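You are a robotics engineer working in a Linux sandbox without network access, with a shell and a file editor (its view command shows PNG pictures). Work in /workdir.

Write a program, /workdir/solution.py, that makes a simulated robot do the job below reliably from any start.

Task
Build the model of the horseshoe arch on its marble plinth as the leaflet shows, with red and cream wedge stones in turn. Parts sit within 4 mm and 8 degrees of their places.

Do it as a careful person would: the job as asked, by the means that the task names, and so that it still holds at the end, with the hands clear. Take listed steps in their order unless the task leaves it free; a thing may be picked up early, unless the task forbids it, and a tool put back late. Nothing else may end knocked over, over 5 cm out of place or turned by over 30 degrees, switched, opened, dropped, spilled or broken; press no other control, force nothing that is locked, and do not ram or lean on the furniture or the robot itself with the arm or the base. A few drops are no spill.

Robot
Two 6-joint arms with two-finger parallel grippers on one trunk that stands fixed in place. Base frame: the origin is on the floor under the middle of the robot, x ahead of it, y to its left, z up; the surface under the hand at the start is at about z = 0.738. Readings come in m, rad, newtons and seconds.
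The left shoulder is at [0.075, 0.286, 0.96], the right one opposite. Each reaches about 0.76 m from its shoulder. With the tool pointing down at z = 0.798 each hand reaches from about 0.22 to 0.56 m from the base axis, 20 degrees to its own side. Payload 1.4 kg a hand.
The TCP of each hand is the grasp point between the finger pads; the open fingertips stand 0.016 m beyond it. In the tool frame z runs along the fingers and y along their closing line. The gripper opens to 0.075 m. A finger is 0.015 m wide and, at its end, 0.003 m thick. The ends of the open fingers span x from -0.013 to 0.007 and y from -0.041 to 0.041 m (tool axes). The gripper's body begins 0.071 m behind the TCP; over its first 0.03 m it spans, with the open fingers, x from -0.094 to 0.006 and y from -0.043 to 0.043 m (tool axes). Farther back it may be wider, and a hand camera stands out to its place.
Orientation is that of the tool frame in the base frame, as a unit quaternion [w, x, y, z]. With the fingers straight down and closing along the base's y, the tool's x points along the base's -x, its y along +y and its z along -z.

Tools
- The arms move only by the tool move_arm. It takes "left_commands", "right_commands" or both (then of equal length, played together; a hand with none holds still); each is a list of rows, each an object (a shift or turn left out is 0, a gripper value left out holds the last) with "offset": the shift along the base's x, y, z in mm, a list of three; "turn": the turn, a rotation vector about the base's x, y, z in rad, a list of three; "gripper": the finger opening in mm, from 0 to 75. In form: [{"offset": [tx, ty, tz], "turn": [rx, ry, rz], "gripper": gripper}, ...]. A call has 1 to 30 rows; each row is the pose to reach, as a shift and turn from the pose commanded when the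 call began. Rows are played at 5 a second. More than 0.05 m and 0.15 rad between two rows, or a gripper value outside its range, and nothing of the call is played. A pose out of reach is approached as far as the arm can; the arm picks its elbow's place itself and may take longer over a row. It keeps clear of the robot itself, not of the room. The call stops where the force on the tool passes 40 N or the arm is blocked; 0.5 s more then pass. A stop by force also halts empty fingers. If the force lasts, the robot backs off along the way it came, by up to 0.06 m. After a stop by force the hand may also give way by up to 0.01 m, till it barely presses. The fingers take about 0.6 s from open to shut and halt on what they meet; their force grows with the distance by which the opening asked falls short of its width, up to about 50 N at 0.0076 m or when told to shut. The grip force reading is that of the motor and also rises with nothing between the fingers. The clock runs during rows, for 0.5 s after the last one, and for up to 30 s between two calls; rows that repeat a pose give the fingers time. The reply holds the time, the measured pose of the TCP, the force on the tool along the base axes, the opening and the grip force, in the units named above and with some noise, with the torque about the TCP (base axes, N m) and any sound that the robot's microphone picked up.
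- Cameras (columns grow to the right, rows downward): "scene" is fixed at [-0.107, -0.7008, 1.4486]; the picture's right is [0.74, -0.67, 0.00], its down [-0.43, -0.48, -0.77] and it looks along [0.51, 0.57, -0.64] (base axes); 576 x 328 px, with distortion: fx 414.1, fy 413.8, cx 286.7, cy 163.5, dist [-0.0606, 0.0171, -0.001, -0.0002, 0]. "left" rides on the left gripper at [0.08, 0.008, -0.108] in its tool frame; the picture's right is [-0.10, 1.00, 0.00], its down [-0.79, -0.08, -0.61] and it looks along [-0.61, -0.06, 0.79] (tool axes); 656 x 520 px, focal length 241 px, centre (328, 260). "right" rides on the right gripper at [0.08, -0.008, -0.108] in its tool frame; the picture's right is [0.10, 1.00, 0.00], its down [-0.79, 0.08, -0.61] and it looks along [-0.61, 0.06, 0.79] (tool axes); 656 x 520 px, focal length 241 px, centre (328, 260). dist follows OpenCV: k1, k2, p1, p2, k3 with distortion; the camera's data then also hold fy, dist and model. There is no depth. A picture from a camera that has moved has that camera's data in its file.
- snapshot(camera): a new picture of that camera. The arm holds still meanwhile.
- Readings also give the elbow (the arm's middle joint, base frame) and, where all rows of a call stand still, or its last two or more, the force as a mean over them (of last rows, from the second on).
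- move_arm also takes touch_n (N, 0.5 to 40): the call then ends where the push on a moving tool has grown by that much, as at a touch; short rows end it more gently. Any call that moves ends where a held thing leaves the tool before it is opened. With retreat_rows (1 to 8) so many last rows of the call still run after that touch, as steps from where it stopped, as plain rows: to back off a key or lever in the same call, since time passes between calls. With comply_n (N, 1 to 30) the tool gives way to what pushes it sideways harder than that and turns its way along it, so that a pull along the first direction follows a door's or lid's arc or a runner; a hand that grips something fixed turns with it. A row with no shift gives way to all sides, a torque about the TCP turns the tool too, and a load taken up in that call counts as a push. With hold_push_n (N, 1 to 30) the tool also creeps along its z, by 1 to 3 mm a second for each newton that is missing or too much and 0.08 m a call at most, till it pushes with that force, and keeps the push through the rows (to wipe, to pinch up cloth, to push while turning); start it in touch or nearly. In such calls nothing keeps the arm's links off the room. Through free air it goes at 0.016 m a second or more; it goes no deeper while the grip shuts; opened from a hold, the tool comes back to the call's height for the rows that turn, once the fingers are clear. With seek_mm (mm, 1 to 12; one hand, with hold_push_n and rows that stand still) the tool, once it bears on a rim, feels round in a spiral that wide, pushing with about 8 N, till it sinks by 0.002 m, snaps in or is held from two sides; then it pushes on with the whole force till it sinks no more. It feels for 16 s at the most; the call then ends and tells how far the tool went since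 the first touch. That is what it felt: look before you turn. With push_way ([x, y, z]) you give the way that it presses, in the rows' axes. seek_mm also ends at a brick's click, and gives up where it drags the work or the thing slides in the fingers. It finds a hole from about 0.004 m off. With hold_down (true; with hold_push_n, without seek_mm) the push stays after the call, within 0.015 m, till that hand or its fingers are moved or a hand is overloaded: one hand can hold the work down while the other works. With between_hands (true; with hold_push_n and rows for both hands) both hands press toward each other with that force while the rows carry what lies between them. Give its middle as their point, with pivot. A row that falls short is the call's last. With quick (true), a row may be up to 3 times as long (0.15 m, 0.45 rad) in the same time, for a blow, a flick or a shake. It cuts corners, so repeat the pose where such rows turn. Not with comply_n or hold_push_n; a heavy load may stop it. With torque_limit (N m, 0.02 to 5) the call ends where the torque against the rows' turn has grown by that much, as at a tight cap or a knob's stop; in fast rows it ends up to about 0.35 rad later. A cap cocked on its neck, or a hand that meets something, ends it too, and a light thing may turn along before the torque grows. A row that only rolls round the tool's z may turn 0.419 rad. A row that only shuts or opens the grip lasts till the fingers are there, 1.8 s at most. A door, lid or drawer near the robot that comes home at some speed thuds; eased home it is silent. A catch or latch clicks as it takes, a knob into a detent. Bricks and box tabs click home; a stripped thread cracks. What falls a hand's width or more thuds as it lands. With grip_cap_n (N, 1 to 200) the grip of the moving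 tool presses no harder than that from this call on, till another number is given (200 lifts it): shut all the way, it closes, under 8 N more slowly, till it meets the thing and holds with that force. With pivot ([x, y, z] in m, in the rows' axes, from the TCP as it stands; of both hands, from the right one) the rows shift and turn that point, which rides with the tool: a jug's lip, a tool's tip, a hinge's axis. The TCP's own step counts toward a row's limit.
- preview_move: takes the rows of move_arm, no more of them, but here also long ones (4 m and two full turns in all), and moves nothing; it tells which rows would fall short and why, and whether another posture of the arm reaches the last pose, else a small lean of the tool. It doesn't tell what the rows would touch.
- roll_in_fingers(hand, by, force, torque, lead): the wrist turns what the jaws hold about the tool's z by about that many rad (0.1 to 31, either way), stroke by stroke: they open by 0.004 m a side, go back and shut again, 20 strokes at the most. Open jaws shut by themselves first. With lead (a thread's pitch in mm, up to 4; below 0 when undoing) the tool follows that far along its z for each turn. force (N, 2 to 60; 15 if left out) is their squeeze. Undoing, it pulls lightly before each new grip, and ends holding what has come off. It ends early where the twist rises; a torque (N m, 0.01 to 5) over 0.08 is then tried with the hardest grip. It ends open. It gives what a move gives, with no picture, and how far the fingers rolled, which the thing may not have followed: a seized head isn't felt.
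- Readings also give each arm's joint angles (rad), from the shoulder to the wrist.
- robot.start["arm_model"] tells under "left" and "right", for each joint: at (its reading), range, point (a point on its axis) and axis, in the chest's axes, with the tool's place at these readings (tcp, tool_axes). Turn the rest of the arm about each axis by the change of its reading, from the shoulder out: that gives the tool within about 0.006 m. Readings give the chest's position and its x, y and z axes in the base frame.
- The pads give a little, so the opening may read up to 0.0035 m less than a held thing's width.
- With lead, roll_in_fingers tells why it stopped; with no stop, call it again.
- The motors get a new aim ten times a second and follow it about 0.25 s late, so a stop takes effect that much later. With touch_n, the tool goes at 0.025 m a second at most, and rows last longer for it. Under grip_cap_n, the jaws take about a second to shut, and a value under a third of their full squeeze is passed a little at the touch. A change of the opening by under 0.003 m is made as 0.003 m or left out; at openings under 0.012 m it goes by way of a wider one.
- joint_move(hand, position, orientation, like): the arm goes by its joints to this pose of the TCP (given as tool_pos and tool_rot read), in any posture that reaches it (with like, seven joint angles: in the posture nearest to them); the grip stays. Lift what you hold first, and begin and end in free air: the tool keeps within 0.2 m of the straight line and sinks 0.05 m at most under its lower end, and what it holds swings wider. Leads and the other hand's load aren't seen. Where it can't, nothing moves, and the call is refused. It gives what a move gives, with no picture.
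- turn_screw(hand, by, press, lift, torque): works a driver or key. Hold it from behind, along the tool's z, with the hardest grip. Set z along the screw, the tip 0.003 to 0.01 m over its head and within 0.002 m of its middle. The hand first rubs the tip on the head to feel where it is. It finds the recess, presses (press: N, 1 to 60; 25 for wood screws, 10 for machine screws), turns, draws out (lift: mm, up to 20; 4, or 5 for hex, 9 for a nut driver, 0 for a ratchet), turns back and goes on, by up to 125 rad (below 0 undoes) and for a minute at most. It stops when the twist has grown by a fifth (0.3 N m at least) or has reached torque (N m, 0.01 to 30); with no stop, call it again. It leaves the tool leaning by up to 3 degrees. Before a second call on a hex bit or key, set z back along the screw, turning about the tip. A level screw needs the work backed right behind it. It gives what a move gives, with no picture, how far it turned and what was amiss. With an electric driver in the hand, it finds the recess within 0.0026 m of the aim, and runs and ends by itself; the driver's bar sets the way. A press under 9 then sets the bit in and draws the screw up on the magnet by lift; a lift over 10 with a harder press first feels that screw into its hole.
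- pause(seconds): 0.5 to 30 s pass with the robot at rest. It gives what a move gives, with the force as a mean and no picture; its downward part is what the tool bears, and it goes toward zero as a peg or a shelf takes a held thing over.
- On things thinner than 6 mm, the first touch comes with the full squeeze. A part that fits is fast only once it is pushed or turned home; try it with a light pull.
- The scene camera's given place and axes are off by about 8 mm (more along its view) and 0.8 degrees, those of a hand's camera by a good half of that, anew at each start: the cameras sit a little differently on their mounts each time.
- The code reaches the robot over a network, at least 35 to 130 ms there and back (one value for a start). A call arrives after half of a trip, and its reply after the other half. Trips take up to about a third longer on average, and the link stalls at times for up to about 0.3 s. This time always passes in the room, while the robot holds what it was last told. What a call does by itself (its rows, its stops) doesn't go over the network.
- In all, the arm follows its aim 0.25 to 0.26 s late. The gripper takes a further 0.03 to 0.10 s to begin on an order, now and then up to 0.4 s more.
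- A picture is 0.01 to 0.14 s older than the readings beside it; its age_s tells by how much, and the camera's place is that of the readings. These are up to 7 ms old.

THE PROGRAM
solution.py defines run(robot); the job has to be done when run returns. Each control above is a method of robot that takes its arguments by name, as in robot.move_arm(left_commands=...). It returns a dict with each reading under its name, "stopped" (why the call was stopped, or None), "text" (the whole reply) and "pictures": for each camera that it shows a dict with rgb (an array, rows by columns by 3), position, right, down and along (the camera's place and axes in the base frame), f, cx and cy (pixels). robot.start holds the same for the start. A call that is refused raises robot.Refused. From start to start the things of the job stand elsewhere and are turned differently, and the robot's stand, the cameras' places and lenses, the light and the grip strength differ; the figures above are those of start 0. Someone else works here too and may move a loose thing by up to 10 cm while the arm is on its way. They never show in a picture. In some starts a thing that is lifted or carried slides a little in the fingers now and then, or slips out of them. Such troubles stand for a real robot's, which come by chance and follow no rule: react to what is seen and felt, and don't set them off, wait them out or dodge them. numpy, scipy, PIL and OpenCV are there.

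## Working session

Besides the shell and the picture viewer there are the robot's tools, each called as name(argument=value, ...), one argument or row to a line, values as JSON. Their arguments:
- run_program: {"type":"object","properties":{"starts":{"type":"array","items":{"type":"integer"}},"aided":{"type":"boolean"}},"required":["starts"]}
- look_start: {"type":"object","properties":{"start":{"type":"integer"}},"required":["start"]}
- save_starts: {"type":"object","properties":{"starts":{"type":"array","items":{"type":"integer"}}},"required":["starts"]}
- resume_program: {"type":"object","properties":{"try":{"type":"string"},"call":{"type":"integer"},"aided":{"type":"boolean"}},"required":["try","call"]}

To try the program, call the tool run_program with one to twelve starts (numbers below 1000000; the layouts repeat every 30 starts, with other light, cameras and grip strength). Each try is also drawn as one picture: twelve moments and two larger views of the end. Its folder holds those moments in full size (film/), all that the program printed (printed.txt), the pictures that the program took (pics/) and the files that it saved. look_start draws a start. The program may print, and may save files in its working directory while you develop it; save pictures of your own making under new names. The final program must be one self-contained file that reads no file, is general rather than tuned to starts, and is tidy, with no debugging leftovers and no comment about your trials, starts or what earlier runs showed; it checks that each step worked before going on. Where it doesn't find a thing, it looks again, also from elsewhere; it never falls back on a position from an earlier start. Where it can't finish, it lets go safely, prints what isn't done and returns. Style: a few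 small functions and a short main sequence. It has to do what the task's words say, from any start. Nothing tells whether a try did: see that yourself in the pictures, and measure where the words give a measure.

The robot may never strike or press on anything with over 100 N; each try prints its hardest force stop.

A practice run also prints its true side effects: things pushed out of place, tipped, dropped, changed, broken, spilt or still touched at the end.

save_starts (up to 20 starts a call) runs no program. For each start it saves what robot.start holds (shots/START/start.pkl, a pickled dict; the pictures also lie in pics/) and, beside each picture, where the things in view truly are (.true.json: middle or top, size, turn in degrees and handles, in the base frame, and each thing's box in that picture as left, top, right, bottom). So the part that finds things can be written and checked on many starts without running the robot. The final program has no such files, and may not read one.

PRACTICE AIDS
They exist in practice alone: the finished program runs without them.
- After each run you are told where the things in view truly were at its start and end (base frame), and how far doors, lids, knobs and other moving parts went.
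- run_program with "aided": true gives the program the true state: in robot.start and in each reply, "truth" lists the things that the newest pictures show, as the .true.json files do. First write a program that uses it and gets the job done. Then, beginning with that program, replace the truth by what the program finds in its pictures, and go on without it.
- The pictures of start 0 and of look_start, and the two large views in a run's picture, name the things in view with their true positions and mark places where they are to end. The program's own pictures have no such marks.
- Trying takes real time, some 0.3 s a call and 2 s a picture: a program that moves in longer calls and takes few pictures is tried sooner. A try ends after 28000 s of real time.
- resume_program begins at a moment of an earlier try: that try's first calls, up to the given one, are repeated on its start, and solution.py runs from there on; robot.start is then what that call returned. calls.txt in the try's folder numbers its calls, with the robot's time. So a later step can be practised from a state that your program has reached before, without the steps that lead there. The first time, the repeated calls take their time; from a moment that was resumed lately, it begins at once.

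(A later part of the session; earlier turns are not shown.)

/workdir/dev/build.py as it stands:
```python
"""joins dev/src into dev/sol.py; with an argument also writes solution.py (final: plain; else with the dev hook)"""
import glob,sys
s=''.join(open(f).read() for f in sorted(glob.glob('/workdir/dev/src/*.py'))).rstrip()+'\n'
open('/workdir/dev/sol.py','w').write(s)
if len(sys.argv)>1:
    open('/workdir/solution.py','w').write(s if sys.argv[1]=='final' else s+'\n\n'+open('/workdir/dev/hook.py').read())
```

```bash
cd /workdir/dev; cat src/60_acting.py
```

```text
# ---------------------------------------------------------------- moving an arm

GRIP_FORCE, MOST_DRAG = 25, 20
DITHER = np.array([10, 12, -13, 11, 10, 10]) * 1e-3  # joint swings that just overcome the friction
SLIDES = (3, 0.3, 7, 4, 6, 4), (8, 0.5, 8, 40, 200, 40)  # how a part may sink, or also turn, between the pads


class Arm(ArmModel):
    """Moves an arm to true poses."""

    def __init__(self, robot, world, hand):
        super().__init__(world.belief, hand, robot.start)
        self.robot, self.world, self.other = robot, world, None
        self.command, self.goal = tool_pose(robot.start, hand), self.pose()
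        self.stopped_at = None  # the joint angles at a stop, after which the command is in doubt
        self.load, self.parked = None, False
        self.borne = []  # the forces on the tool that the commands make up for
        self.failures = []  # tool poses at which a step did not work
        self.rest = self.socket @ pose(turn=self.side * Z) @ pose((0.25, 0, 0.07), -0.2 * Y) @ POINTING_DOWN

    def send(self, poses, opening=None, **options):
        """Commands poses as they are read; gives the pose reached and why the robot stopped."""
        grip = {} if opening is None else {"gripper": float(min(opening / MM, 75))}
        self.anchor()
        rows = [{"offset": (shift / MM).tolist(), "turn": turn.tolist(), **grip}
                for shift, turn in zip(*step_to(self.command, poses))]
        try:
            reply = self.robot.move_arm(**{self.hand + "_commands": rows}, **options)
        except self.robot.Refused as refusal:
            return self.command, f"a move was refused: {refusal}"
        self.command, self.parked = poses[-1], False
        return tool_pose(reply, self.hand), self.note(reply)

    def note(self, reply):
        """Takes in the readings after a move; gives why it was cut short, if it was."""
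        self.read(tool_pose(reply, self.hand))
        self.width = reply[self.hand + "_width"]
        stop = reply["stopped"] or "a pose was out of reach" * ("out of reach" in reply["text"])
        for arm in (self, self.other) if stop else ():
            arm.command, arm.stopped_at = tool_pose(reply, arm.hand), list(reply[arm.hand + "_joint angles"])
        return stop

    def anchor(self):
        """After a stop, names the pose from which the robot is to count its rows."""
        if self.stopped_at:
            turn = np.roll(Rotation.from_matrix(self.command[:3, :3]).as_quat(), 1)
            with suppress(self.robot.Refused):
                reply = self.robot.joint_move(hand=self.hand, position=self.command[:3, 3].tolist(),
                                              orientation=turn.tolist(), like=self.stopped_at)
                self.stopped_at = None
                self.note(reply)

    def play(self, poses, opening=None, **options):
        """Like send, for any number of poses; raises a Setback if the arm is held up or loses its load."""
        for first in range(0, len(poses), 30):
            reached, stop = self.send(poses[first:first + 30], opening, **options)
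            shift, turn = step_to(self.command, reached)
            if norm(shift) > 0.05 + sum(7 * MM * norm(force) for _, _, force in self.borne):
                share = np.linspace(0.1, 1, 10)[:, None]
                stop = self.send(moved(self.command, share * shift, share * turn))[1] or "the arm fell short"
            if self.load and (self.width < 12 * MM or "left the tool" in stop):
                part, self.load, self.borne, self.goal = self.load, None, [], self.pose()
                self.open(part.kind.widths[0] + GAPE)
                self.world.lose([part], "slipped out of the fingers")
            if stop:
                self.goal = self.pose()
                raise Setback(stop)

    def posture(self, T):
        """The joint angles to command for true tool poses that lie close together."""
        q = self.joints_for(T)
        middle = q.reshape(-1, 6).mean(0)
        return q - sag(self.side, middle) - joint_torques(self.side, middle, self.borne) / STIFFNESS

    def follow(self, postures, goal, opening=None):
        self.goal = goal
        limited = postures.clip(LOWEST * (1, 1, 0, 1, 1, 1), HIGHEST)
        self.play(self.socket @ link_poses(self.side, limited)[:, -1], opening)

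    def glide(self, T, step=0.008, dither=0.45, settle=0.0):
        """Moves straight to T.  Dither on the way and fading dither at the end unstick the joints."""
        shift, turn = step_to(self.goal, T)
        count = int(max(norm(shift) / step, norm(turn) / 0.06)) + 1
        fading = np.linspace(settle, 0, int(12 * settle) + 1)
        share = np.r_[np.arange(1, count + 1) / count, np.ones(len(fading))][:, None]
        swing = np.r_[np.full(count, dither), fading] * (-1) ** np.arange(len(share))
        self.follow(self.posture(moved(self.goal, share * shift, share * turn)) + np.outer(swing, DITHER), T)

    def feel_to(self, T, step):
        """Glides to T in short legs; stops and gives False where something holds the tool back."""
        start, (shift, turn) = self.goal, step_to(self.goal, T)
        legs = int(norm(shift) / 0.016) + 1
        for leg in range(1, legs + 1):
            self.glide(moved(start, shift * leg / legs, turn * leg / legs), step, settle=0.5 * (leg == legs))
            if norm(step_to(self.goal, self.pose())[0]) > 0.011:
                return False
        return True

    def strain(self, T, force):
        """Moves to a pose close by while it takes up this force on the fingertips."""
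        self.borne = [(6, PINCH, force)]
        first, last = self.commanded(), self.posture(T)
        count = 2 + int(np.abs(last - first).max() / 0.06)
        self.follow(np.linspace(first, last, 2 * count + 1)[1:] + np.outer((0.45, -0.45) * count, DITHER), T)

    def draw(self, shift, press=0):
        """Moves by a level shift, taking up the drag by degrees, then slackens; gives how far the tool has come."""
        start, goal, way, come, drag = self.pose(), self.goal, unit(shift), 0 * Z, 0
        try:
            self.strain(goal, press * Z)
            pressed = self.pose()
            while (shift - come) @ way > 3 * MM and drag < MOST_DRAG:
                self.strain(moved(goal, min(come @ way + 0.012, norm(shift)) * way), press * Z - drag * way)
                come = step_to(start, self.pose())[0] * (1, 1, 0)
                drag += max(150 * (step_to(goal, self.goal)[0] - come) @ way, -0.5)
                if press and (pressed - self.pose())[2, 3] > 0.009:  # slipped off what it pressed on
                    break
        finally:
            self.strain(moved(goal, come), 0 * Z)
        return come

    def commanded(self):
        return solve_joints(self.side, inv(self.socket) @ self.command)

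    def travel(self, T, room, opening=None):
        """Moves to T round whatever is in the way, and slowly where it comes near."""
        balls = finger_balls(self.width, opening or self.width)[::3]
        if self.load:
            points = self.load.kind.shape.skin
            points = apply(self.load.relative(), points[::len(points) // 60])
            balls = np.r_[balls, np.c_[points, np.zeros(len(points))]]
        way = route(self, room, self.commanded(), self.posture(T), balls)
        if way is None:
            raise Setback("there is no free way for the arm")
        fine = np.concatenate([np.linspace(a, b, 50) for a, b in zip(way, way[1:])])
        links = self.links(fine)
        strides = room.clearance(links[1:], balls, 0.05).clip(min=0.006) * 0.8
        shifts, turns = (norm(step, axis=1) for step in step_to(links[:-1, -1], links[1:, -1]))
        rows = np.r_[0, np.max([shifts / strides, turns / 0.13, np.abs(np.diff(fine, axis=0)).max(1) / 0.17], 0).cumsum()]
        count = int(rows[-1]) + 3
        speed = np.minimum(np.arange(1, count + 1), np.arange(count, 0, -1)).clip(max=3)
        times = speed.cumsum() / speed.sum() * rows[-1]
        self.follow(np.transpose([np.interp(times, rows, joint) for joint in fine.T]), T, opening)

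    def open(self, opening):
        if abs(self.width - min(opening, OPEN)) > 3 * MM:
            self.play(np.array([self.command]), opening)

    def shut(self):
        self.play(np.array([self.command] * 3), 0, grip_cap_n=GRIP_FORCE)

    def release(self):
        """Gives the load's weight over to what it rests on, and opens."""
        self.borne = []
        self.glide(self.goal, dither=0)
        self.load = None
        self.send(np.array([self.command]), self.width + GAPE)


# ---------------------------------------------------------------- looking, taking and leaving

class Hands:
    """What both arms can do, with the help of their cameras."""

    def __init__(self, robot):
        self.robot, self.world, self.steps = robot, World(), building_steps()
        self.arms = [Arm(robot, self.world, hand) for hand in SIDES]
        self.arms[0].other, self.arms[1].other = self.arms[::-1]
        self.seats = [seat for step in self.steps for seat in step]
        self.looks = []
        self.unchecked = False  # whether a hand has been at the arch since it was last inspected

    def travel(self, arm, T, opening=None):
        if T is not arm.rest:
            self.park(arm.other)
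        arm.travel(T, Room(surface(self.world.standing()), arm_surface(arm.other)), opening)

    def park(self, arm):
        if not arm.parked:
            self.travel(arm, arm.rest)
            arm.parked = True

    def look(self, arm):
        view = self.world.observe(arm, self.robot.snapshot(camera=arm.hand)["pictures"][arm.hand])
        if arm.load:
            self.world.belief.loosen(arm.load.slot, (0.15, 0.03, 0.15, 1, 1 if arm.load.kind.round else 4, 1))
            self.world.realign(view, arm.load, *SLIDES)
        return view

    def look_at(self, point, arms=None, ideal=None):
        used = [eye for target, eye in self.looks if norm(target - point) < 0.08]
        arm, T = viewpoint(self.world, arms or self.arms, point, used, ideal)
        self.looks.append((point, (T @ arm.mount)[:3, 3] if arm else point))
        if arm:
            self.travel(arm, T)
            return self.look(arm)

    def look_for_plinth(self):
        for _ in range(4):
            if self.look_at(self.world.plinth.pose()[:3, 3]) and self.world.plinth.shows():
                break

    def part_in(self, seat):
        return next((part for part in self.world.parts if part.seat is seat), None)

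    def arch(self):
        """The seated parts that can still be knocked out of place."""
        seats = self.seats[8:] if self.part_in(self.seats[8]) else self.steps[3]
        return [part for part in map(self.part_in, seats) if part]

    def guides(self, seat):
        """The parts that a part has to be fitted into on its way to the seat."""
        return list(map(self.part_in, {TYMPANUM: self.steps[3], RED: self.steps[4], CREAM: self.steps[4]}.get(seat.kind, [])))

    def target_of(self, seat, shift=0 * Z):
        """A seat's pose in the plinth's frame: the panel enters where the springers are, the stones follow the panel."""
        guides = [part.relative() for part in self.guides(seat)]
        if seat.kind is TYMPANUM and shift[2] > 0.01:
            right, left = (apply(T, -0.02 * X)[1] for T in guides)
            return moved(seat.local, (right + left) / 2 * Y, (right - left) / 0.104 * Z)
        return guides[0] @ inv(self.seats[8].local) @ seat.local if seat.kind in STONES else seat.local

    def measure(self, view, part, seat):
        """Takes a part to be on the seat, and fits it from there; gives whether it shows."""
        home = self.target_of(seat)
        part.attach(self.world.plinth, home, seat.doubts[0], home)
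        part.seat = seat
        if view:
            self.world.realign(view, part, *seat.doubts[1:])
        return bool(view) and part.shows() and (part.kind is not RED or has_colour(view, view.redness, RED, part.pose()))

    def inspect(self, parts, arms=None):
        """Measures seated parts from the front.  It takes two views to call one out of place, three to call it lost."""
        doubted, astray, absent = list(parts), [part for part in parts if part.astray], []
        for attempt in range(4):
            arms = arms if arms and not attempt else [arm for arm in self.arms if not arm.load]
            view = doubted and self.look_at(np.mean([part.middle() for part in doubted], 0), arms,
                                            apply(self.world.plinth.pose(), (0, -0.25, 0.27)))
            if view and not attempt and not self.world.model_shows():
                self.look_for_plinth()
                continue
            for part in doubted[:] if view else ():
                if not self.measure(view, part, part.seat):
                    absent += [part] * (part.share > 0.3)
                elif part.in_place() or part in astray:
                    doubted.remove(part)
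                    part.astray = not part.in_place()
                else:
                    astray.append(part)
        self.unchecked = any(part in astray and not part.astray for part in doubted)
        gone = [part for part in doubted if absent.count(part) > 2 and not any(
            other.seat.rests_on(part.seat) for other in parts if other not in doubted)]
        if gone:
            self.world.lose(gone, "is not on its seat")

    def steer(self, arm, target, tolerance):
        """Brings the tool to target(), which every picture tells better."""
        for grace in (0, 1, 2, 2):
            if leeway(arm.joints_for(target())) < -0.03:
                break
            arm.glide(target(), 0.006, settle=1)
            self.look(arm)
            shift, turn = step_to(arm.pose(), target())
            if np.hypot(norm(shift * (1, 1, 0.6)), 0.04 * norm(turn)) < tolerance + grace * MM:
                return
        raise Setback("the hand does not get to its place")

    def pick(self, station, choice):
        arm, grasp, width = station.hold(choice)
        part, planned = station.owner, station.owner.pose()
        square, opening = inv(planned) @ station.pose, OPEN if station.wide else width + GAPE

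        def target(shift=0 * Z):
            if part not in self.world.parts or not part.kind.near(planned, part.pose(), 0.006, 0.12):
                raise Setback(f"the {part.kind.name} is not where it was")
            upright = part.kind.round and abs(planned[2, 2]) > 0.9
            return moved((moved(planned, (part.pose() - planned)[:3, 3]) if upright else part.pose()) @ square @ grasp, shift)

        self.travel(arm, target(station.shifts[0]), opening)
        view = self.look(arm)
        if part.seat:
            self.unchecked, part.astray = True, part.astray and not part.amiss()
            if part.amiss():
                raise Setback(f"the {part.kind.name} does not show where it was")
        elif part in self.world.parts and not part.shows():
            self.world.realign(view, part, 10 * ON_TABLE)
< truncated lines 287-411 >
..., station, part):
        """Brings shut fingers to a station at a loose part; gives the arm and the tool's pose for it."""
        choice = station.costs.min(2).argmin()
        (arm, grasp, _), planned = station.hold(choice), part.pose()
        station.blame(choice)  # should it be needed again, another way is tried
        self.travel(arm, moved(station.pose @ grasp, station.shifts[0]), 1 * MM)
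        self.look(arm)
        if part not in self.world.parts or not part.kind.near(planned, part.pose(), 0.008, 0.12):
            raise Setback(f"the {part.kind.name} is not where it was")
        return arm, station.pose @ grasp

    def shove(self, part):
        """Moves a part that cannot be taken where it lies over the table, with shut fingers."""
        (station, shift), middle = plan_shove(self.world, self.arms, part), part.middle()
        if not station:
            return False
        (arm, beside), hooked = self.come_over(station, part), station.kind is not BESIDE
        try:
            self.steer(arm, lambda: moved(beside, part.middle() - middle - 2 * MM * hooked * Z),
                       (1.3 if station.kind is BORE else 2.5) * MM)
            come = arm.draw(shift, (2.5 + 1.5 * part.kind.weight) * hooked)
            arm.glide(moved(arm.goal, -0.008 * unit(shift) * (not hooked)))
        finally:
            arm.glide(moved(arm.goal, station.shifts[0]))
        part.attach(None, moved(part.pose(), come), 0)
        self.world.lose([part], "had to be shoved")

    def raise_panel(self, panel):
        """Swings the lying panel up onto its foot with a fingertip."""
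        planned = panel.pose()
        station = min(swings_for(self.arms, panel, surface(self.world.standing(panel)), planned),
                      key=lambda station: station.check().costs.min())
        if np.isinf(station.costs.min()) or not panel.kind.lies_flat(planned):
            return False
        arm, T = self.come_over(station, panel)
        before, *arc = inv(planned) @ moved(T, station.shifts[1:-1])
        try:
            self.steer(arm, lambda: panel.pose() @ before, 1.5 * MM)
            for T in panel.pose() @ arc:
                arm.glide(T, 5 * MM)
        finally:
            arm.glide(moved(arm.goal, HOVER * Z), 4 * MM)
        panel.attach(None, raised(planned), 0)
        self.world.lose([panel], "had to be raised")

    def free(self, part):
        """Does what it can for a part for which there is no way to its seat."""
        if has_toppled(part):
            return self.raise_panel(part) or self.make_room(part) or self.shove(part)
        if self.make_room(part):
            return True
        if not part.seat and np.isinf(cost_to_take(self.arms, part, surface(self.world.standing(part)))):
            return self.shove(part)
        return part.picks < 8 and self.set_aside(part)

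    def push_home(self, part):
        """Pushes a low stone that stands out back against the panel, with shut fingers."""
        part.pushes += 1
        home = self.world.plinth.pose() @ self.target_of(part.seat)
        out = home[:3, 2] * (1, 1, 0)
        others = Room(surface(self.world.standing(part)))
        station = Station(OUTER_FACE, home, self.arms, others, (0.025 * out, 0 * out)).check()
        if np.isinf(station.costs.min()):
            return False
        choice = station.costs.min(2).argmin()
        arm, grasp, _ = station.hold(choice)
        station.blame(choice)  # should it be needed again, another way is tried

        def target(gap):
            return moved(self.world.plinth.pose() @ self.target_of(part.seat) @ grasp, gap * out)

        self.travel(arm, moved(target(0.03), 0.01 * Z), 1 * MM)
        self.look(arm)
        self.steer(arm, lambda: target(0.015), 1.5 * MM)
        self.unchecked, part.astray = True, False
        try:
            arm.glide(target(-2 * MM * part.pushes), 1 * MM, settle=0.5)
        finally:
            arm.glide(target(0.03))
        self.inspect(self.arch(), [arm])
        return True

    def pull_rod(self, x, shift):
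        """Takes the rod at x low down and draws it by the shift, and the plinth with it."""
        world = self.world

        def rod():
            return world.plinth.pose() @ pose(x * X)

        station = Station(ROD, rod(), self.arms, Room(surface(world.standing())), (0.1 * Z, 0 * Z)).check()
        station.costs += Station(ROD, moved(rod(), shift), self.arms, Room(surface(world.loose() + [world.leaflet])),
                                 (0.1 * Z, 0 * Z)).check().costs
        if np.isinf(station.costs.min()):
            return False
        arm, grasp, width = station.hold(station.costs.min(2).argmin())
        self.travel(arm, moved(rod() @ grasp, (ROD_TOP * MM + 0.03 - grasp[2, 3]) * Z), width + GAPE)
        above = arm.goal
        self.look(arm)
        if not PLINTH.near(station.pose, rod(), 0.008, 0.1):
            raise Setback("the plinth was moved")
        try:
            self.steer(arm, lambda: rod() @ grasp, 2.5 * MM)
            arm.shut()
            shift = arm.draw(shift)
        finally:
            arm.open(width + GAPE)
            arm.glide(moved(arm.goal, (above - arm.goal)[2, 3] * Z))
        world.note_drag(x, shift)
        self.look(arm)
        return True


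# ---------------------------------------------------------------- the job

SIGHTS = [(x, y, 0.025) for x, y in ((-0.13, -0.38), (-0.13, 0.38), (0.15, -0.4), (0.15, 0.4), (-0.19, 0), (0.12, 0),
                                     (0, -0.62), (0, 0.62))] + [(0, 0, 0.2)]  # as shifts from the plinth


class Builder(Hands):
    def __init__(self, robot):
        super().__init__(robot)
        self.home = self.stand = None  # the plinth's pose at first, and when its reach was last checked
        self.next_stand = None

    def survey(self):
        """Finds the plinth and the leaflet, and learns both arms' errors from them."""
        world = self.world
        for arm in self.arms:
            arm.open(OPEN)
        for y in (0.01, -0.01, -0.35, 0.35, -0.15, 0.15, -0.55, 0.55) * 2:
            if not world.plinth:
                self.look_at(np.array([0.5, y, TABLE]), [self.arms[y < 0]])
        if not world.plinth:
            raise Setback("the plinth was not found")
        for arm in sorted(self.arms, key=lambda arm: arm.parked):
            for i, (x, y) in enumerate([(0, 0), (0, 0), (0, 0), (0.2, 0), (0.2, -0.15), (0.2, 0.15)] * 2):
                if i < 3 or arm.rough() or not world.leaflet:
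                    self.look_at(world.plinth.middle() + (x, y, 0), [arm])
        if not world.leaflet:
            raise Setback("the leaflet, which the arms have to avoid, was not found")

    def find_seated(self, view):
        """Notes lost parts that have come to lie on an open seat, rightly or not."""
        world = self.world
        for seat in self.open_seats() if world.upset else ():
            there = [part for part in world.loose(seat.kind)
                     if seat.kind.near(part.pose(), world.plinth.pose() @ seat.local, 0.01, 0.3)]
            if not self.part_in(seat) and (there or seat.kind in world.missing()):
                part = there[0] if there else Thing(world.belief, seat.kind, seat.local, 0)
                if self.measure(view, part, seat) and part.share > 0.5 or there:
                    world.parts += [part] * (not there)
                    self.inspect([part])
                else:
                    world.belief.release(part.slot)
                    if seat.kind in STONES and part.share > 0.5:
                        world.find_in_groove(view, seat)

    def search(self):
        """Looks round until every part is accounted for, or the table and the model have been seen twice."""
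        world, tried = self.world, []
        askew = world.plinth.pose() @ pose(turn=RANDOM.normal(np.pi / 2, 0.1) * Z)
        sights = [*(askew[:3, 3] + SIGHTS), *apply(askew, SIGHTS)]
        while world.missing() and sights:
            unsure = [part for part in world.loose() if not part.confirmed()
                      and part.kind in world.missing() and tried.count(part) < 2]
            if unsure:
                hand = min(self.arms, key=lambda arm: arm.parked).pose()[:3, 3]
                tried.append(min(unsure, key=lambda part: norm(part.middle() - hand)))
            self.find_seated(self.look_at(tried[-1].middle() if unsure else (world.lost_at or sights).pop(0)))
            world.upset |= len(sights) <= len(SIGHTS)
            self.unchecked = True  # a falling part may have hit the arch
        for part in world.loose():
            if not part.confirmed():
                world.forget(part)
        world.lost_at.clear()
        world.expected = {kind: min(count, sum(part.kind is kind for part in world.parts))
                          for kind, count in STOCK.items()}
        world.ground = world.ground or [*apply(world.plinth.pose(), PLINTH.shape.pieces[0])[:, :2],
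                                        *(part.middle()[:2] for part in world.parts)]

    def draw_plinth_near(self):
        """If a seat is out of reach, draws the plinth nearer by its rods."""
        world = self.world
        if self.home is None:
            self.home = world.plinth.pose()
        if self.next_stand is None:
            self.next_stand = plan_stand(world, self.arms, self.home, free_grasps(self.steps))
        if self.next_stand is not None:
            world.reserved = [sweep(world.plinth.pose(), self.next_stand)]
            for part in in_the_way(world, world.reserved[0]):
                self.set_aside(part)
            for _ in range(14):
                shifts = {x: apply(self.next_stand - world.plinth.pose(), x * X) for x in (ROD_X * MM, -ROD_X * MM)}
                x = max(shifts, key=lambda x: norm(shifts[x]))
                length = min(norm(shifts[x]), 0.035) + 3 * MM  # the arm's give takes up the last bit
                if length < 0.01 or not self.pull_rod(x, length * unit(shifts[x])):
                    break
        world.reserved, self.next_stand = [], None

    def fetch_shut_in(self):
        """Brings out the parts that are out of reach, or that the growing model would keep the hands from."""
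        world = self.world
        for part in world.loose():
            last = max(i for i, seat in enumerate(self.seats) if seat.kind is part.kind)
            model = [apply(world.plinth.pose() @ seat.local, seat.kind.shape.skin) for seat in self.seats[:last]]
            bare = surface([world.plinth, world.leaflet])
            cost = part in world.parts and cost_to_take(self.arms, part, bare)
            if np.isinf(cost):
                for _ in world.loose():
                    if not self.free(part):
                        break
            elif cost and cost_to_take(self.arms, part, np.concatenate([bare, *model])) > cost + 2:
                self.set_aside(part)

    def prepare(self):
        """Makes sure that all parts are known and, each time the plinth stands anew, within reach."""
        world = self.world
        if not world.leaflet:
            self.survey()
        self.search()
        if self.stand is None or not PLINTH.near(self.stand, world.plinth.pose(), 0.01, 0.1):
            self.draw_plinth_near()
            self.fetch_shut_in()
            self.stand = world.plinth.pose()

    def sits(self, seat):
        part = self.part_in(seat)
        return bool(part) and not part.astray

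    def open_seats(self):
        """The seats that the first unfinished step still has to fill."""
        return next(filter(None, ([seat for seat in step if not self.sits(seat)] for step in self.steps)), [])

    def mend(self, seats):
        """Pushes back a low stone, or takes off what was built on top of a seat that needs work."""
        if any(part and part.stands_out() and self.push_home(part) for part in map(self.part_in, seats)):
            return True
        step = next(i for i, step in enumerate(self.steps) if seats[0] in step)
        above = [part for later in self.steps[step + 1:] for part in map(self.part_in, later) if part]
        return bool(above) and self.set_aside(above[-1])

    def supply(self, kind):
        """The loose parts of a kind; one that has fallen onto the plinth goes first."""
        parts = self.world.loose(kind)
        if not parts:
            self.world.expected, self.world.upset = dict(STOCK), True
            raise Setback(f"a {kind.name} was not found")
        return [part for part in parts if apply(part.pose(), kind.shape.corners)[:, 2].min() > TABLE + 0.01] or parts

    def advance(self):
        """Does one more move toward the finished model; gives False when none is left to do."""
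        self.looks.clear()
        held = [arm.load for arm in self.arms if arm.load]
        if not held:
            self.prepare()
        if self.unchecked:
            self.inspect(self.arch())
        for arm in sorted(self.arms, key=lambda arm: arm.parked):
            if not self.open_seats():
                self.inspect(self.arch(), [arm])
        seats = self.open_seats()
        if not held and (not seats or self.mend(seats)):
            return bool(seats)
        parts = held or [part for part in map(self.part_in, seats) if part][:1] or self.supply(seats[0].kind)
        seats = [seat for seat in seats if self.part_in(seat) in (None, *parts) and seat.kind is parts[0].kind]
        if seats and not (held and held[0].amiss()) and self.carry(parts, seats):
            return True
        return self.set_aside(held[0]) if held else any(self.free(part) for part in parts)

    def let_go(self):
        """Puts down what a hand still holds; gives False when there is no more to do."""
        return any(self.set_aside(arm.load) for arm in self.arms if arm.load)

    def clear_hands(self):
        for arm in self.arms:
            self.park(arm)

    def undone(self):
        return [seat.kind.name for seat in self.seats if not self.sits(seat)]

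    def report(self):
        away = 0 if self.home is None else PLINTH.offset(self.home, self.world.plinth.pose())[0]
        if away > 0.05:
            print(f"The plinth stays {100 * away:.0f} cm from where it stood; pushing it back would loosen the arch.")
        print("Not in place: " + ", ".join(self.undone()) if self.undone() else "The arch is built.")

    def persist(self, move, patience):
        """Repeats a move until it has no more to do, or has gone wrong too often at one stage of the model."""
        stages = []
        for _ in range(200):
            try:
                if not move():
                    return
            except Setback as setback:
                print("Setback:", setback)
                stages.append(len(self.undone()))
                if stages.count(stages[-1]) > patience:
                    return


def run(robot):
    builder = Builder(robot)
    builder.persist(builder.advance, 16)
    builder.persist(builder.let_go, 3)
    builder.persist(builder.clear_hands, 1)
    builder.report()
```

```bash
cd /workdir/dev; export OMP_NUM_THREADS=1; cp cfg0.json cfg.json; python build.py x; ls /workdir/STOP 2>/dev/null; sed -n 285,415p src/60_acting.py
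```

```text
        elif part in self.world.parts and not part.shows():
            self.world.realign(view, part, 10 * ON_TABLE)
            if part.amiss():
                self.world.lose([part], "does not show where it was")
        way_out = [target(shift) for shift in station.shifts[-2::-1]]
        try:
            arm.glide(way_out[-1], settle=0.6)
            self.steer(arm, target, (1.1 if part.kind is FOOT else 1.8) * MM)
            held = inv(arm.pose()) @ target() @ inv(grasp)
            arm.shut()
            if not -5 * MM < arm.width - width < (25 if station.wide else 4) * MM:
                arm.open(opening)
                self.world.lose([part], "was not between the fingers")
            shift, turn = step_to(inv(grasp), held)
            doubt = (3, 1, 3, 150, 50, 150) if station.wide else (0.7, 0.3, 0.7, 12, 7 if part.kind.round else 20, 12)
            plumb = pose(PINCH, np.arctan2(arm.goal[2, 0], arm.goal[2, 2]) * Y)
            part.attach(arm, moved(inv(grasp), shift * (1, 0, 1), turn * Y), doubt, plumb)
            arm.load, part.seat, part.astray, part.picks = part, None, False, part.picks + 1
            arm.borne = [(6, apply(part.relative(), part.kind.shape.middle), -part.kind.weight * Z)]
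            way_out = [moved(arm.goal, shift) for shift in station.shifts[-2::-1]]
        finally:
            for T in way_out:
                arm.glide(T)
        self.look(arm)

    def place(self, station, choice):
        """Brings the held part to a seat or to a stop on the table, and lets go once it is there."""
        arm, grasp, _ = station.hold(choice)
        part, seat, plinth = arm.load, station.owner, self.world.plinth
        part.local = part.local @ inv(grasp @ part.relative())  # the same pose, as the plan sees it

        def target(shift):
            goal = plinth.pose() @ self.target_of(seat, shift) if seat else station.pose
            if seat and not part.kind.near(plinth.pose() @ seat.local, station.pose, 0.008, 0.1):
                raise Setback("the plinth was moved")
            if seat and part.amiss() or not part.kind.near(part.relative(), inv(grasp), 0.005, 0.2):
                raise Setback(f"the {part.kind.name} slid in the fingers")
            return moved(goal, shift) @ inv(part.relative())

        self.travel(arm, target(station.shifts[0]))
        view = self.look(arm)
        if seat and not self.world.model_shows():
            self.look_for_plinth()
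            raise Setback("the model does not show where it was")
        for guide in self.guides(seat) if seat else ():
            if not self.measure(view, guide, guide.seat):
                self.measure(None, guide, guide.seat)
            elif not guide.in_place():
                self.inspect([guide])
                raise Setback(f"the {guide.kind.name} seems to have moved")
        way_out = [target(shift) for shift in station.shifts[-2::-1]]
        try:
            if seat:
                self.unchecked = True
                self.insert(arm, station, target)
            else:
                arm.glide(target(station.shifts[-1]), 0.005, settle=0.5)
            arm.release()
            part.attach(None, station.again.pose, 1.5 * ON_TABLE)
            part.judged_from = np.inf
            if seat:
                self.measure(None, part, seat)
        finally:
            for T in way_out:
                arm.glide(T)
        view = self.look(arm)
        if seat and not (part.kind.round and self.measure(view, part, seat) and part.in_place()):
            self.inspect([part] if part.kind.round else self.arch(), [arm])

    def insert(self, arm, station, target):
        """Takes the held part onto its rod or into its groove; where it does not enter, aims anew."""
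        seat, (aim, home) = station.owner, station.shifts[1:]
        way, deep = unit(aim - home), norm(aim - home) > 0.02
        entered, slack = (aim - 0.013 * way, 3.5 * MM) if deep else (home, seat.slack)
        for attempt, aside in enumerate(np.outer((0, 0, 1, -1, 2, -2, 0), self.world.plinth.pose()[:3, 1] * MM)):
            self.steer(arm, lambda: target(aim + aside), 1.3 * MM)
            wedged = 2.5 * MM * (attempt == 6 and seat.kind in STONES)  # a wedged stone settles once it is free
            if self.advance_to(arm, target, entered + aside, way, slack + wedged):
                if not deep or self.advance_to(arm, target, home, way, seat.slack):
                    return
                depth = step_to(arm.pose(), target(entered))[0] @ way
                if depth > 6 * MM and seat.kind is not TYMPANUM:  # cocked on its rod, it slides on once it is free
                    return arm.glide(target(entered - depth * way))
                break
        raise Setback(f"the {station.kind.name} did not go in")

    def advance_to(self, arm, target, shift, way, slack):
        """Moves in against the way, gently; gives whether the part got to the shift."""
        stride = 5 * MM if arm.load.kind is TYMPANUM else 1.5 * MM  # a lingering panel would turn the springers
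        for beyond in (0, 1 * MM, 2 * MM):
            T = target(shift - beyond * way)
            free = arm.feel_to(T, max(stride, norm(step_to(arm.goal, T)[0]) / 30))
            self.look(arm)
            short = step_to(target(shift) @ pose(PINCH), arm.pose() @ pose(PINCH))[0]
            if short @ way < slack and norm(short) < slack + 3 * MM:
                return True
            if not free or short @ way > 5 * MM and beyond:
                break
        return False

    def carry(self, parts, seats):
        """Does the next pick or place that brings one of the parts to a seat, or else aside."""
        stations, choices = plan_transfer(self.world, self.arms, parts, seats)
        if stations:
            part = stations[0].owner
            held = part.parent in self.arms
            if held and part.picks > 3:  # the plans for this part go round in circles
                stations[1].blame(choices[0])
            try:
                (self.place if held else self.pick)(stations[held], choices[0])
            except Setback:
                stations[held].blame(choices[0])
                raise
        return bool(stations)

    def set_aside(self, part, depth=3):
        """Moves a part to a free spot, and before it whatever keeps the hand from it."""
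        if part.parent in self.arms or self.carry([part], []):
            return self.carry([part], [])
        return depth and not part.seat and self.make_room(part, depth - 1)

    def make_room(self, part, depth=3):
        others = blockers(self.world, self.arms, part)
        self.world.reserved += [lane_to(self.arms, part, 0.25)] * bool(others)
        return any(self.set_aside(other, depth) for other in others)

    def come_over(self, station, part):
        """Brings shut fingers to a station at a loose part; gives the arm and the tool's pose for it."""
        choice = station.costs.min(2).argmin()
        (arm, grasp, _), planned = station.hold(choice), part.pose()
        station.blame(choice)  # should it be needed again, another way is tried
```

run_program(
  starts=[327,335,322,65],
)

```text
start 327: the program ran to its end; ended at 1945 s after 886 calls; force stops 0; side effects: none; picture: runs/076_start327/film.png
truly, at the start (base frame, m): marble plinth middle [0.592, 0.118, 0.83], turned -93.0 degrees; column foot middle [0.69, 0.055, 0.758], turned -77.0 degrees; column shaft middle [0.641, 0.525, 0.785], turned 172.0 degrees; column capital middle [0.728, 0.544, 0.762], turned 0.0 degrees; springer block middle [0.555, 0.358, 0.768], turned -177.0 degrees; column foot middle [0.475, -0.204, 0.758], turned -136.0 degrees; column shaft middle [0.754, 0.151, 0.785], turned -174.0 degrees; column capital middle [0.711, -0.201, 0.762], turned -139.0 degrees; springer block middle [0.516, -0.304, 0.768], turned 99.0 degrees; tympanum panel middle [0.532, 0.509, 0.794], turned -121.0 degrees; red wedge stone middle [0.476, 0.321, 0.762], turned -86.0 degrees; cream wedge stone middle [0.545, -0.064, 0.762], turned -96.0 degrees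; red wedge stone middle [0.76, 0.368, 0.762], turned -79.0 degrees; cream wedge stone middle [0.557, -0.153, 0.762], turned -99.0 degrees; red wedge stone middle [0.461, 0.049, 0.762], turned -82.0 degrees; cream wedge stone middle [0.631, 0.304, 0.762], turned -92.0 degrees
truly, at the end (base frame, m): marble plinth middle [0.552, 0.114, 0.83], turned -82.0 degrees; column foot middle [0.541, 0.185, 0.78], turned -87.0 degrees; column shaft middle [0.54, 0.186, 0.823], turned 97.0 degrees; column capital middle [0.54, 0.186, 0.87], turned -70.0 degrees; springer block middle [0.541, 0.181, 0.9], turned 98.0 degrees; column foot middle [0.562, 0.043, 0.78], turned -132.0 degrees; column shaft middle [0.561, 0.043, 0.823], turned -159.0 degrees; column capital middle [0.562, 0.043, 0.87], turned -107.0 degrees; springer block middle [0.561, 0.048, 0.9], turned -81.0 degrees; tympanum panel middle [0.55, 0.115, 0.934], turned 99.0 degrees; red wedge stone middle [0.54, 0.188, 0.93], turned -82.0 degrees; cream wedge stone middle [0.541, 0.178, 0.954], turned -82.0 degrees; red wedge stone middle [0.543, 0.162, 0.974], turned 98.0 degrees; cream wedge stone middle [0.56, 0.051, 0.954], turned 98.0 degrees; red wedge stone middle [0.557, 0.067, 0.974], turned 98.0 degrees; cream wedge stone middle [0.546, 0.14, 0.987], turned 98.0 degrees
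5 setbacks; calls 886 pics 285 cpu 302 MB 393 real 1793; The arch is built.

start 335: the program ran to its end; ended at 705 s after 303 calls; force stops 0; side effects: none; picture: runs/076_start335/film.png
truly, at the start (base frame, m): marble plinth middle [0.584, -0.007, 0.829], turned -85.0 degrees; column foot middle [0.685, -0.041, 0.757], turned -113.0 degrees; column shaft middle [0.683, 0.13, 0.784], turned 67.0 degrees; column capital middle [0.579, 0.254, 0.761], turned 169.0 degrees; springer block middle [0.664, 0.337, 0.767], turned -134.0 degrees; column foot middle [0.765, -0.161, 0.757], turned 139.0 degrees; column shaft middle [0.577, -0.399, 0.784], turned 70.0 degrees; column capital middle [0.793, -0.328, 0.761], turned -138.0 degrees; springer block middle [0.646, -0.32, 0.767], turned 53.0 degrees; tympanum panel middle [0.42, 0.299, 0.794], turned -87.0 degrees; red wedge stone middle [0.436, 0.184, 0.762], turned -92.0 degrees; cream wedge stone middle [0.559, -0.195, 0.762], turned -119.0 degrees; red wedge stone middle [0.658, 0.204, 0.762], turned -112.0 degrees; cream wedge stone middle [0.572, -0.319, 0.762], turned -87.0 degrees; red wedge stone middle [0.477, -0.052, 0.762], turned -55.0 degrees; cream wedge stone middle [0.446, 0.106, 0.762], turned -103.0 degrees
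truly, at the end (base frame, m): marble plinth middle [0.474, -0.011, 0.829], turned -80.0 degrees; column foot middle [0.685, -0.041, 0.757], turned -113.0 degrees; column shaft middle [0.683, 0.13, 0.784], turned 67.0 degrees; column capital middle [0.579, 0.254, 0.761], turned 169.0 degrees; springer block middle [0.664, 0.337, 0.767], turned -134.0 degrees; column foot middle [0.765, -0.161, 0.757], turned 139.0 degrees; column shaft middle [0.577, -0.399, 0.784], turned 70.0 degrees; column capital middle [0.793, -0.328, 0.761], turned -138.0 degrees; springer block middle [0.646, -0.32, 0.767], turned 53.0 degrees; tympanum panel middle [0.42, 0.299, 0.794], turned -87.0 degrees; red wedge stone middle [0.436, 0.184, 0.762], turned -92.0 degrees; cream wedge stone middle [0.559, -0.195, 0.762], turned -119.0 degrees; red wedge stone middle [0.658, 0.204, 0.762], turned -112.0 degrees; cream wedge stone middle [0.572, -0.319, 0.762], turned -87.0 degrees; red wedge stone middle [0.619, -0.234, 0.762], turned -1.0 degrees; cream wedge stone middle [0.504, 0.292, 0.762], turned -1.0 degrees
17 setbacks; calls 303 pics 111 cpu 94 MB 252 real 614; Not in place: column foot, column foot, column shaft, column shaft, column capital, column capital, springer block, springer block, tympanum panel, red wedge stone, red wedge stone, cream wedge stone, cream wedge stone, red wedge stone, red wedge stone, cream wedge stone, cream wedge stone, red wedge stone

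start 322: the program ran to its end; ended at 1489 s after 753 calls; force stops 0; side effects: none; picture: runs/076_start322/film.png
truly, at the start (base frame, m): marble plinth middle [0.626, 0.005, 0.829], turned -86.0 degrees; column foot middle [0.755, 0.135, 0.757], turned -124.0 degrees; column shaft middle [0.625, 0.485, 0.784], turned -159.0 degrees; column capital middle [0.777, 0.429, 0.761], turned 61.0 degrees; springer block middle [0.618, 0.359, 0.767], turned 2.0 degrees; column foot middle [0.753, 0.003, 0.757], turned -14.0 degrees; column shaft middle [0.816, -0.258, 0.784], turned -137.0 degrees; column capital middle [0.624, -0.358, 0.761], turned 91.0 degrees; springer block middle [0.739, -0.371, 0.767], turned 2.0 degrees; tympanum panel middle [0.514, 0.312, 0.794], turned -116.0 degrees; red wedge stone middle [0.485, 0.1, 0.762], turned -83.0 degrees; cream wedge stone middle [0.618, -0.221, 0.762], turned -85.0 degrees; red wedge stone middle [0.678, 0.273, 0.762], turned -58.0 degrees; cream wedge stone middle [0.672, -0.184, 0.762], turned -93.0 degrees; red wedge stone middle [0.508, -0.092, 0.762], turned -117.0 degrees; cream wedge stone middle [0.639, 0.196, 0.762], turned -98.0 degrees
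truly, at the end (base frame, m): marble plinth middle [0.487, -0.003, 0.829], turned -87.0 degrees; column foot middle [0.483, 0.069, 0.779], turned -153.0 degrees; column shaft middle [0.483, 0.07, 0.822], turned 153.0 degrees; column capital middle [0.483, 0.069, 0.869], turned 17.0 degrees; springer block middle [0.59, 0.295, 0.767], turned 1.0 degrees; column foot middle [0.49, -0.074, 0.779], turned -26.0 degrees; column shaft middle [0.49, -0.075, 0.822], turned -83.0 degrees; column capital middle [0.49, -0.075, 0.869], turned 125.0 degrees; springer block middle [0.623, -0.348, 0.767], turned -3.0 degrees; tympanum panel middle [0.514, 0.312, 0.794], turned -116.0 degrees; red wedge stone middle [0.557, 0.21, 0.762], turned 0.0 degrees; cream wedge stone middle [0.618, -0.221, 0.762], turned -85.0 degrees; red wedge stone middle [0.678, 0.273, 0.762], turned -58.0 degrees; cream wedge stone middle [0.672, -0.184, 0.762], turned -93.0 degrees; red wedge stone middle [0.551, -0.185, 0.762], turned -179.0 degrees; cream wedge stone middle [0.6, 0.427, 0.762], turned -89.0 degrees
23 setbacks; calls 753 pics 243 cpu 186 MB 559 real 1614; Not in place: springer block, springer block, tympanum panel, red wedge stone, red wedge stone, cream wedge stone, cream wedge stone, red wedge stone, red wedge stone, cream wedge stone, cream wedge stone, red wedge stone

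start 65: the program ran to its end; ended at 2092 s after 984 calls; force stops 0; side effects: none; picture: runs/076_start65/film.png
truly, at the start (base frame, m): marble plinth middle [0.584, -0.007, 0.83], turned -85.0 degrees; column foot middle [0.685, -0.041, 0.758], turned -113.0 degrees; column shaft middle [0.683, 0.13, 0.785], turned 67.0 degrees; column capital middle [0.579, 0.254, 0.762], turned 169.0 degrees; springer block middle [0.664, 0.337, 0.768], turned -134.0 degrees; column foot middle [0.765, -0.161, 0.758], turned 139.0 degrees; column shaft middle [0.577, -0.399, 0.785], turned 70.0 degrees; column capital middle [0.793, -0.328, 0.762], turned -138.0 degrees; springer block middle [0.646, -0.321, 0.768], turned 53.0 degrees; tympanum panel middle [0.421, 0.298, 0.794], turned -87.0 degrees; red wedge stone middle [0.436, 0.184, 0.762], turned -92.0 degrees; cream wedge stone middle [0.559, -0.195, 0.762], turned -119.0 degrees; red wedge stone middle [0.658, 0.204, 0.762], turned -112.0 degrees; cream wedge stone middle [0.572, -0.319, 0.762], turned -88.0 degrees; red wedge stone middle [0.477, -0.052, 0.762], turned -55.0 degrees; cream wedge stone middle [0.446, 0.106, 0.762], turned -103.0 degrees
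truly, at the end (base frame, m): marble plinth middle [0.475, -0.024, 0.83], turned -84.0 degrees; column foot middle [0.482, -0.095, 0.78], turned -135.0 degrees; column shaft middle [0.467, 0.048, 0.823], turned 18.0 degrees; column capital middle [0.468, 0.048, 0.87], turned 101.0 degrees; springer block middle [0.482, -0.091, 0.9], turned -84.0 degrees; column foot middle [0.468, 0.048, 0.78], turned 127.0 degrees; column shaft middle [0.483, -0.096, 0.823], turned 135.0 degrees; column capital middle [0.483, -0.096, 0.87], turned -104.0 degrees; springer block middle [0.468, 0.044, 0.9], turned 96.0 degrees; tympanum panel middle [0.475, -0.024, 0.934], turned -84.0 degrees; red wedge stone middle [0.467, 0.049, 0.93], turned -84.0 degrees; cream wedge stone middle [0.482, -0.088, 0.954], turned -84.0 degrees; red wedge stone middle [0.475, -0.024, 0.991], turned 96.0 degrees; cream wedge stone middle [0.472, 0.001, 0.987], turned 96.0 degrees; red wedge stone middle [0.479, -0.072, 0.974], turned -84.0 degrees; cream wedge stone middle [0.468, 0.04, 0.954], turned -84.0 degrees
12 setbacks; calls 984 pics 331 cpu 299 MB 468 real 2147; The arch is built.
```

```bash
cd /workdir/dev; cat ../runs/076_start335/printed.txt | head -40; echo; cat ../runs/076_start322/printed.txt | head -40; echo; cat ../runs/076_start65/printed.txt; cat lg.sh; wc -l ../runs/076_start335/log.txt ../runs/076_start322/log.txt
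```

```text
17 setbacks; calls 303 pics 111 cpu 94 MB 252 real 614; Not in place: column foot, column foot, column shaft, column shaft, column capital, column capital, springer block, springer block, tympanum panel, red wedge stone, red wedge stone, cream wedge stone, cream wedge stone, red wedge stone, red wedge stone, cream wedge stone, cream wedge stone, red wedge stone

23 setbacks; calls 753 pics 243 cpu 186 MB 559 real 1614; Not in place: springer block, springer block, tympanum panel, red wedge stone, red wedge stone, cream wedge stone, cream wedge stone, red wedge stone, red wedge stone, cream wedge stone, cream wedge stone, red wedge stone

12 setbacks; calls 984 pics 331 cpu 299 MB 468 real 2147; The arch is built.
#!/bin/bash
# lg.sh RUN from to [width] [grep -v pattern]
awk -v a=$2 -v b=$3 '$1>=a && $1<=b {$2="";$3="";print}' /workdir/runs/$1/log.txt | grep -vE "${5:-== advance|-> True|plan_transfer|END seat}" | sed -E 's/ +/ /g; s/\[ /[/g; s/\. / /g; s/\.\]/]/g' | cut -c1-${4:-140}
  318 ../runs/076_start335/log.txt
  717 ../runs/076_start322/log.txt
 1035 total
```

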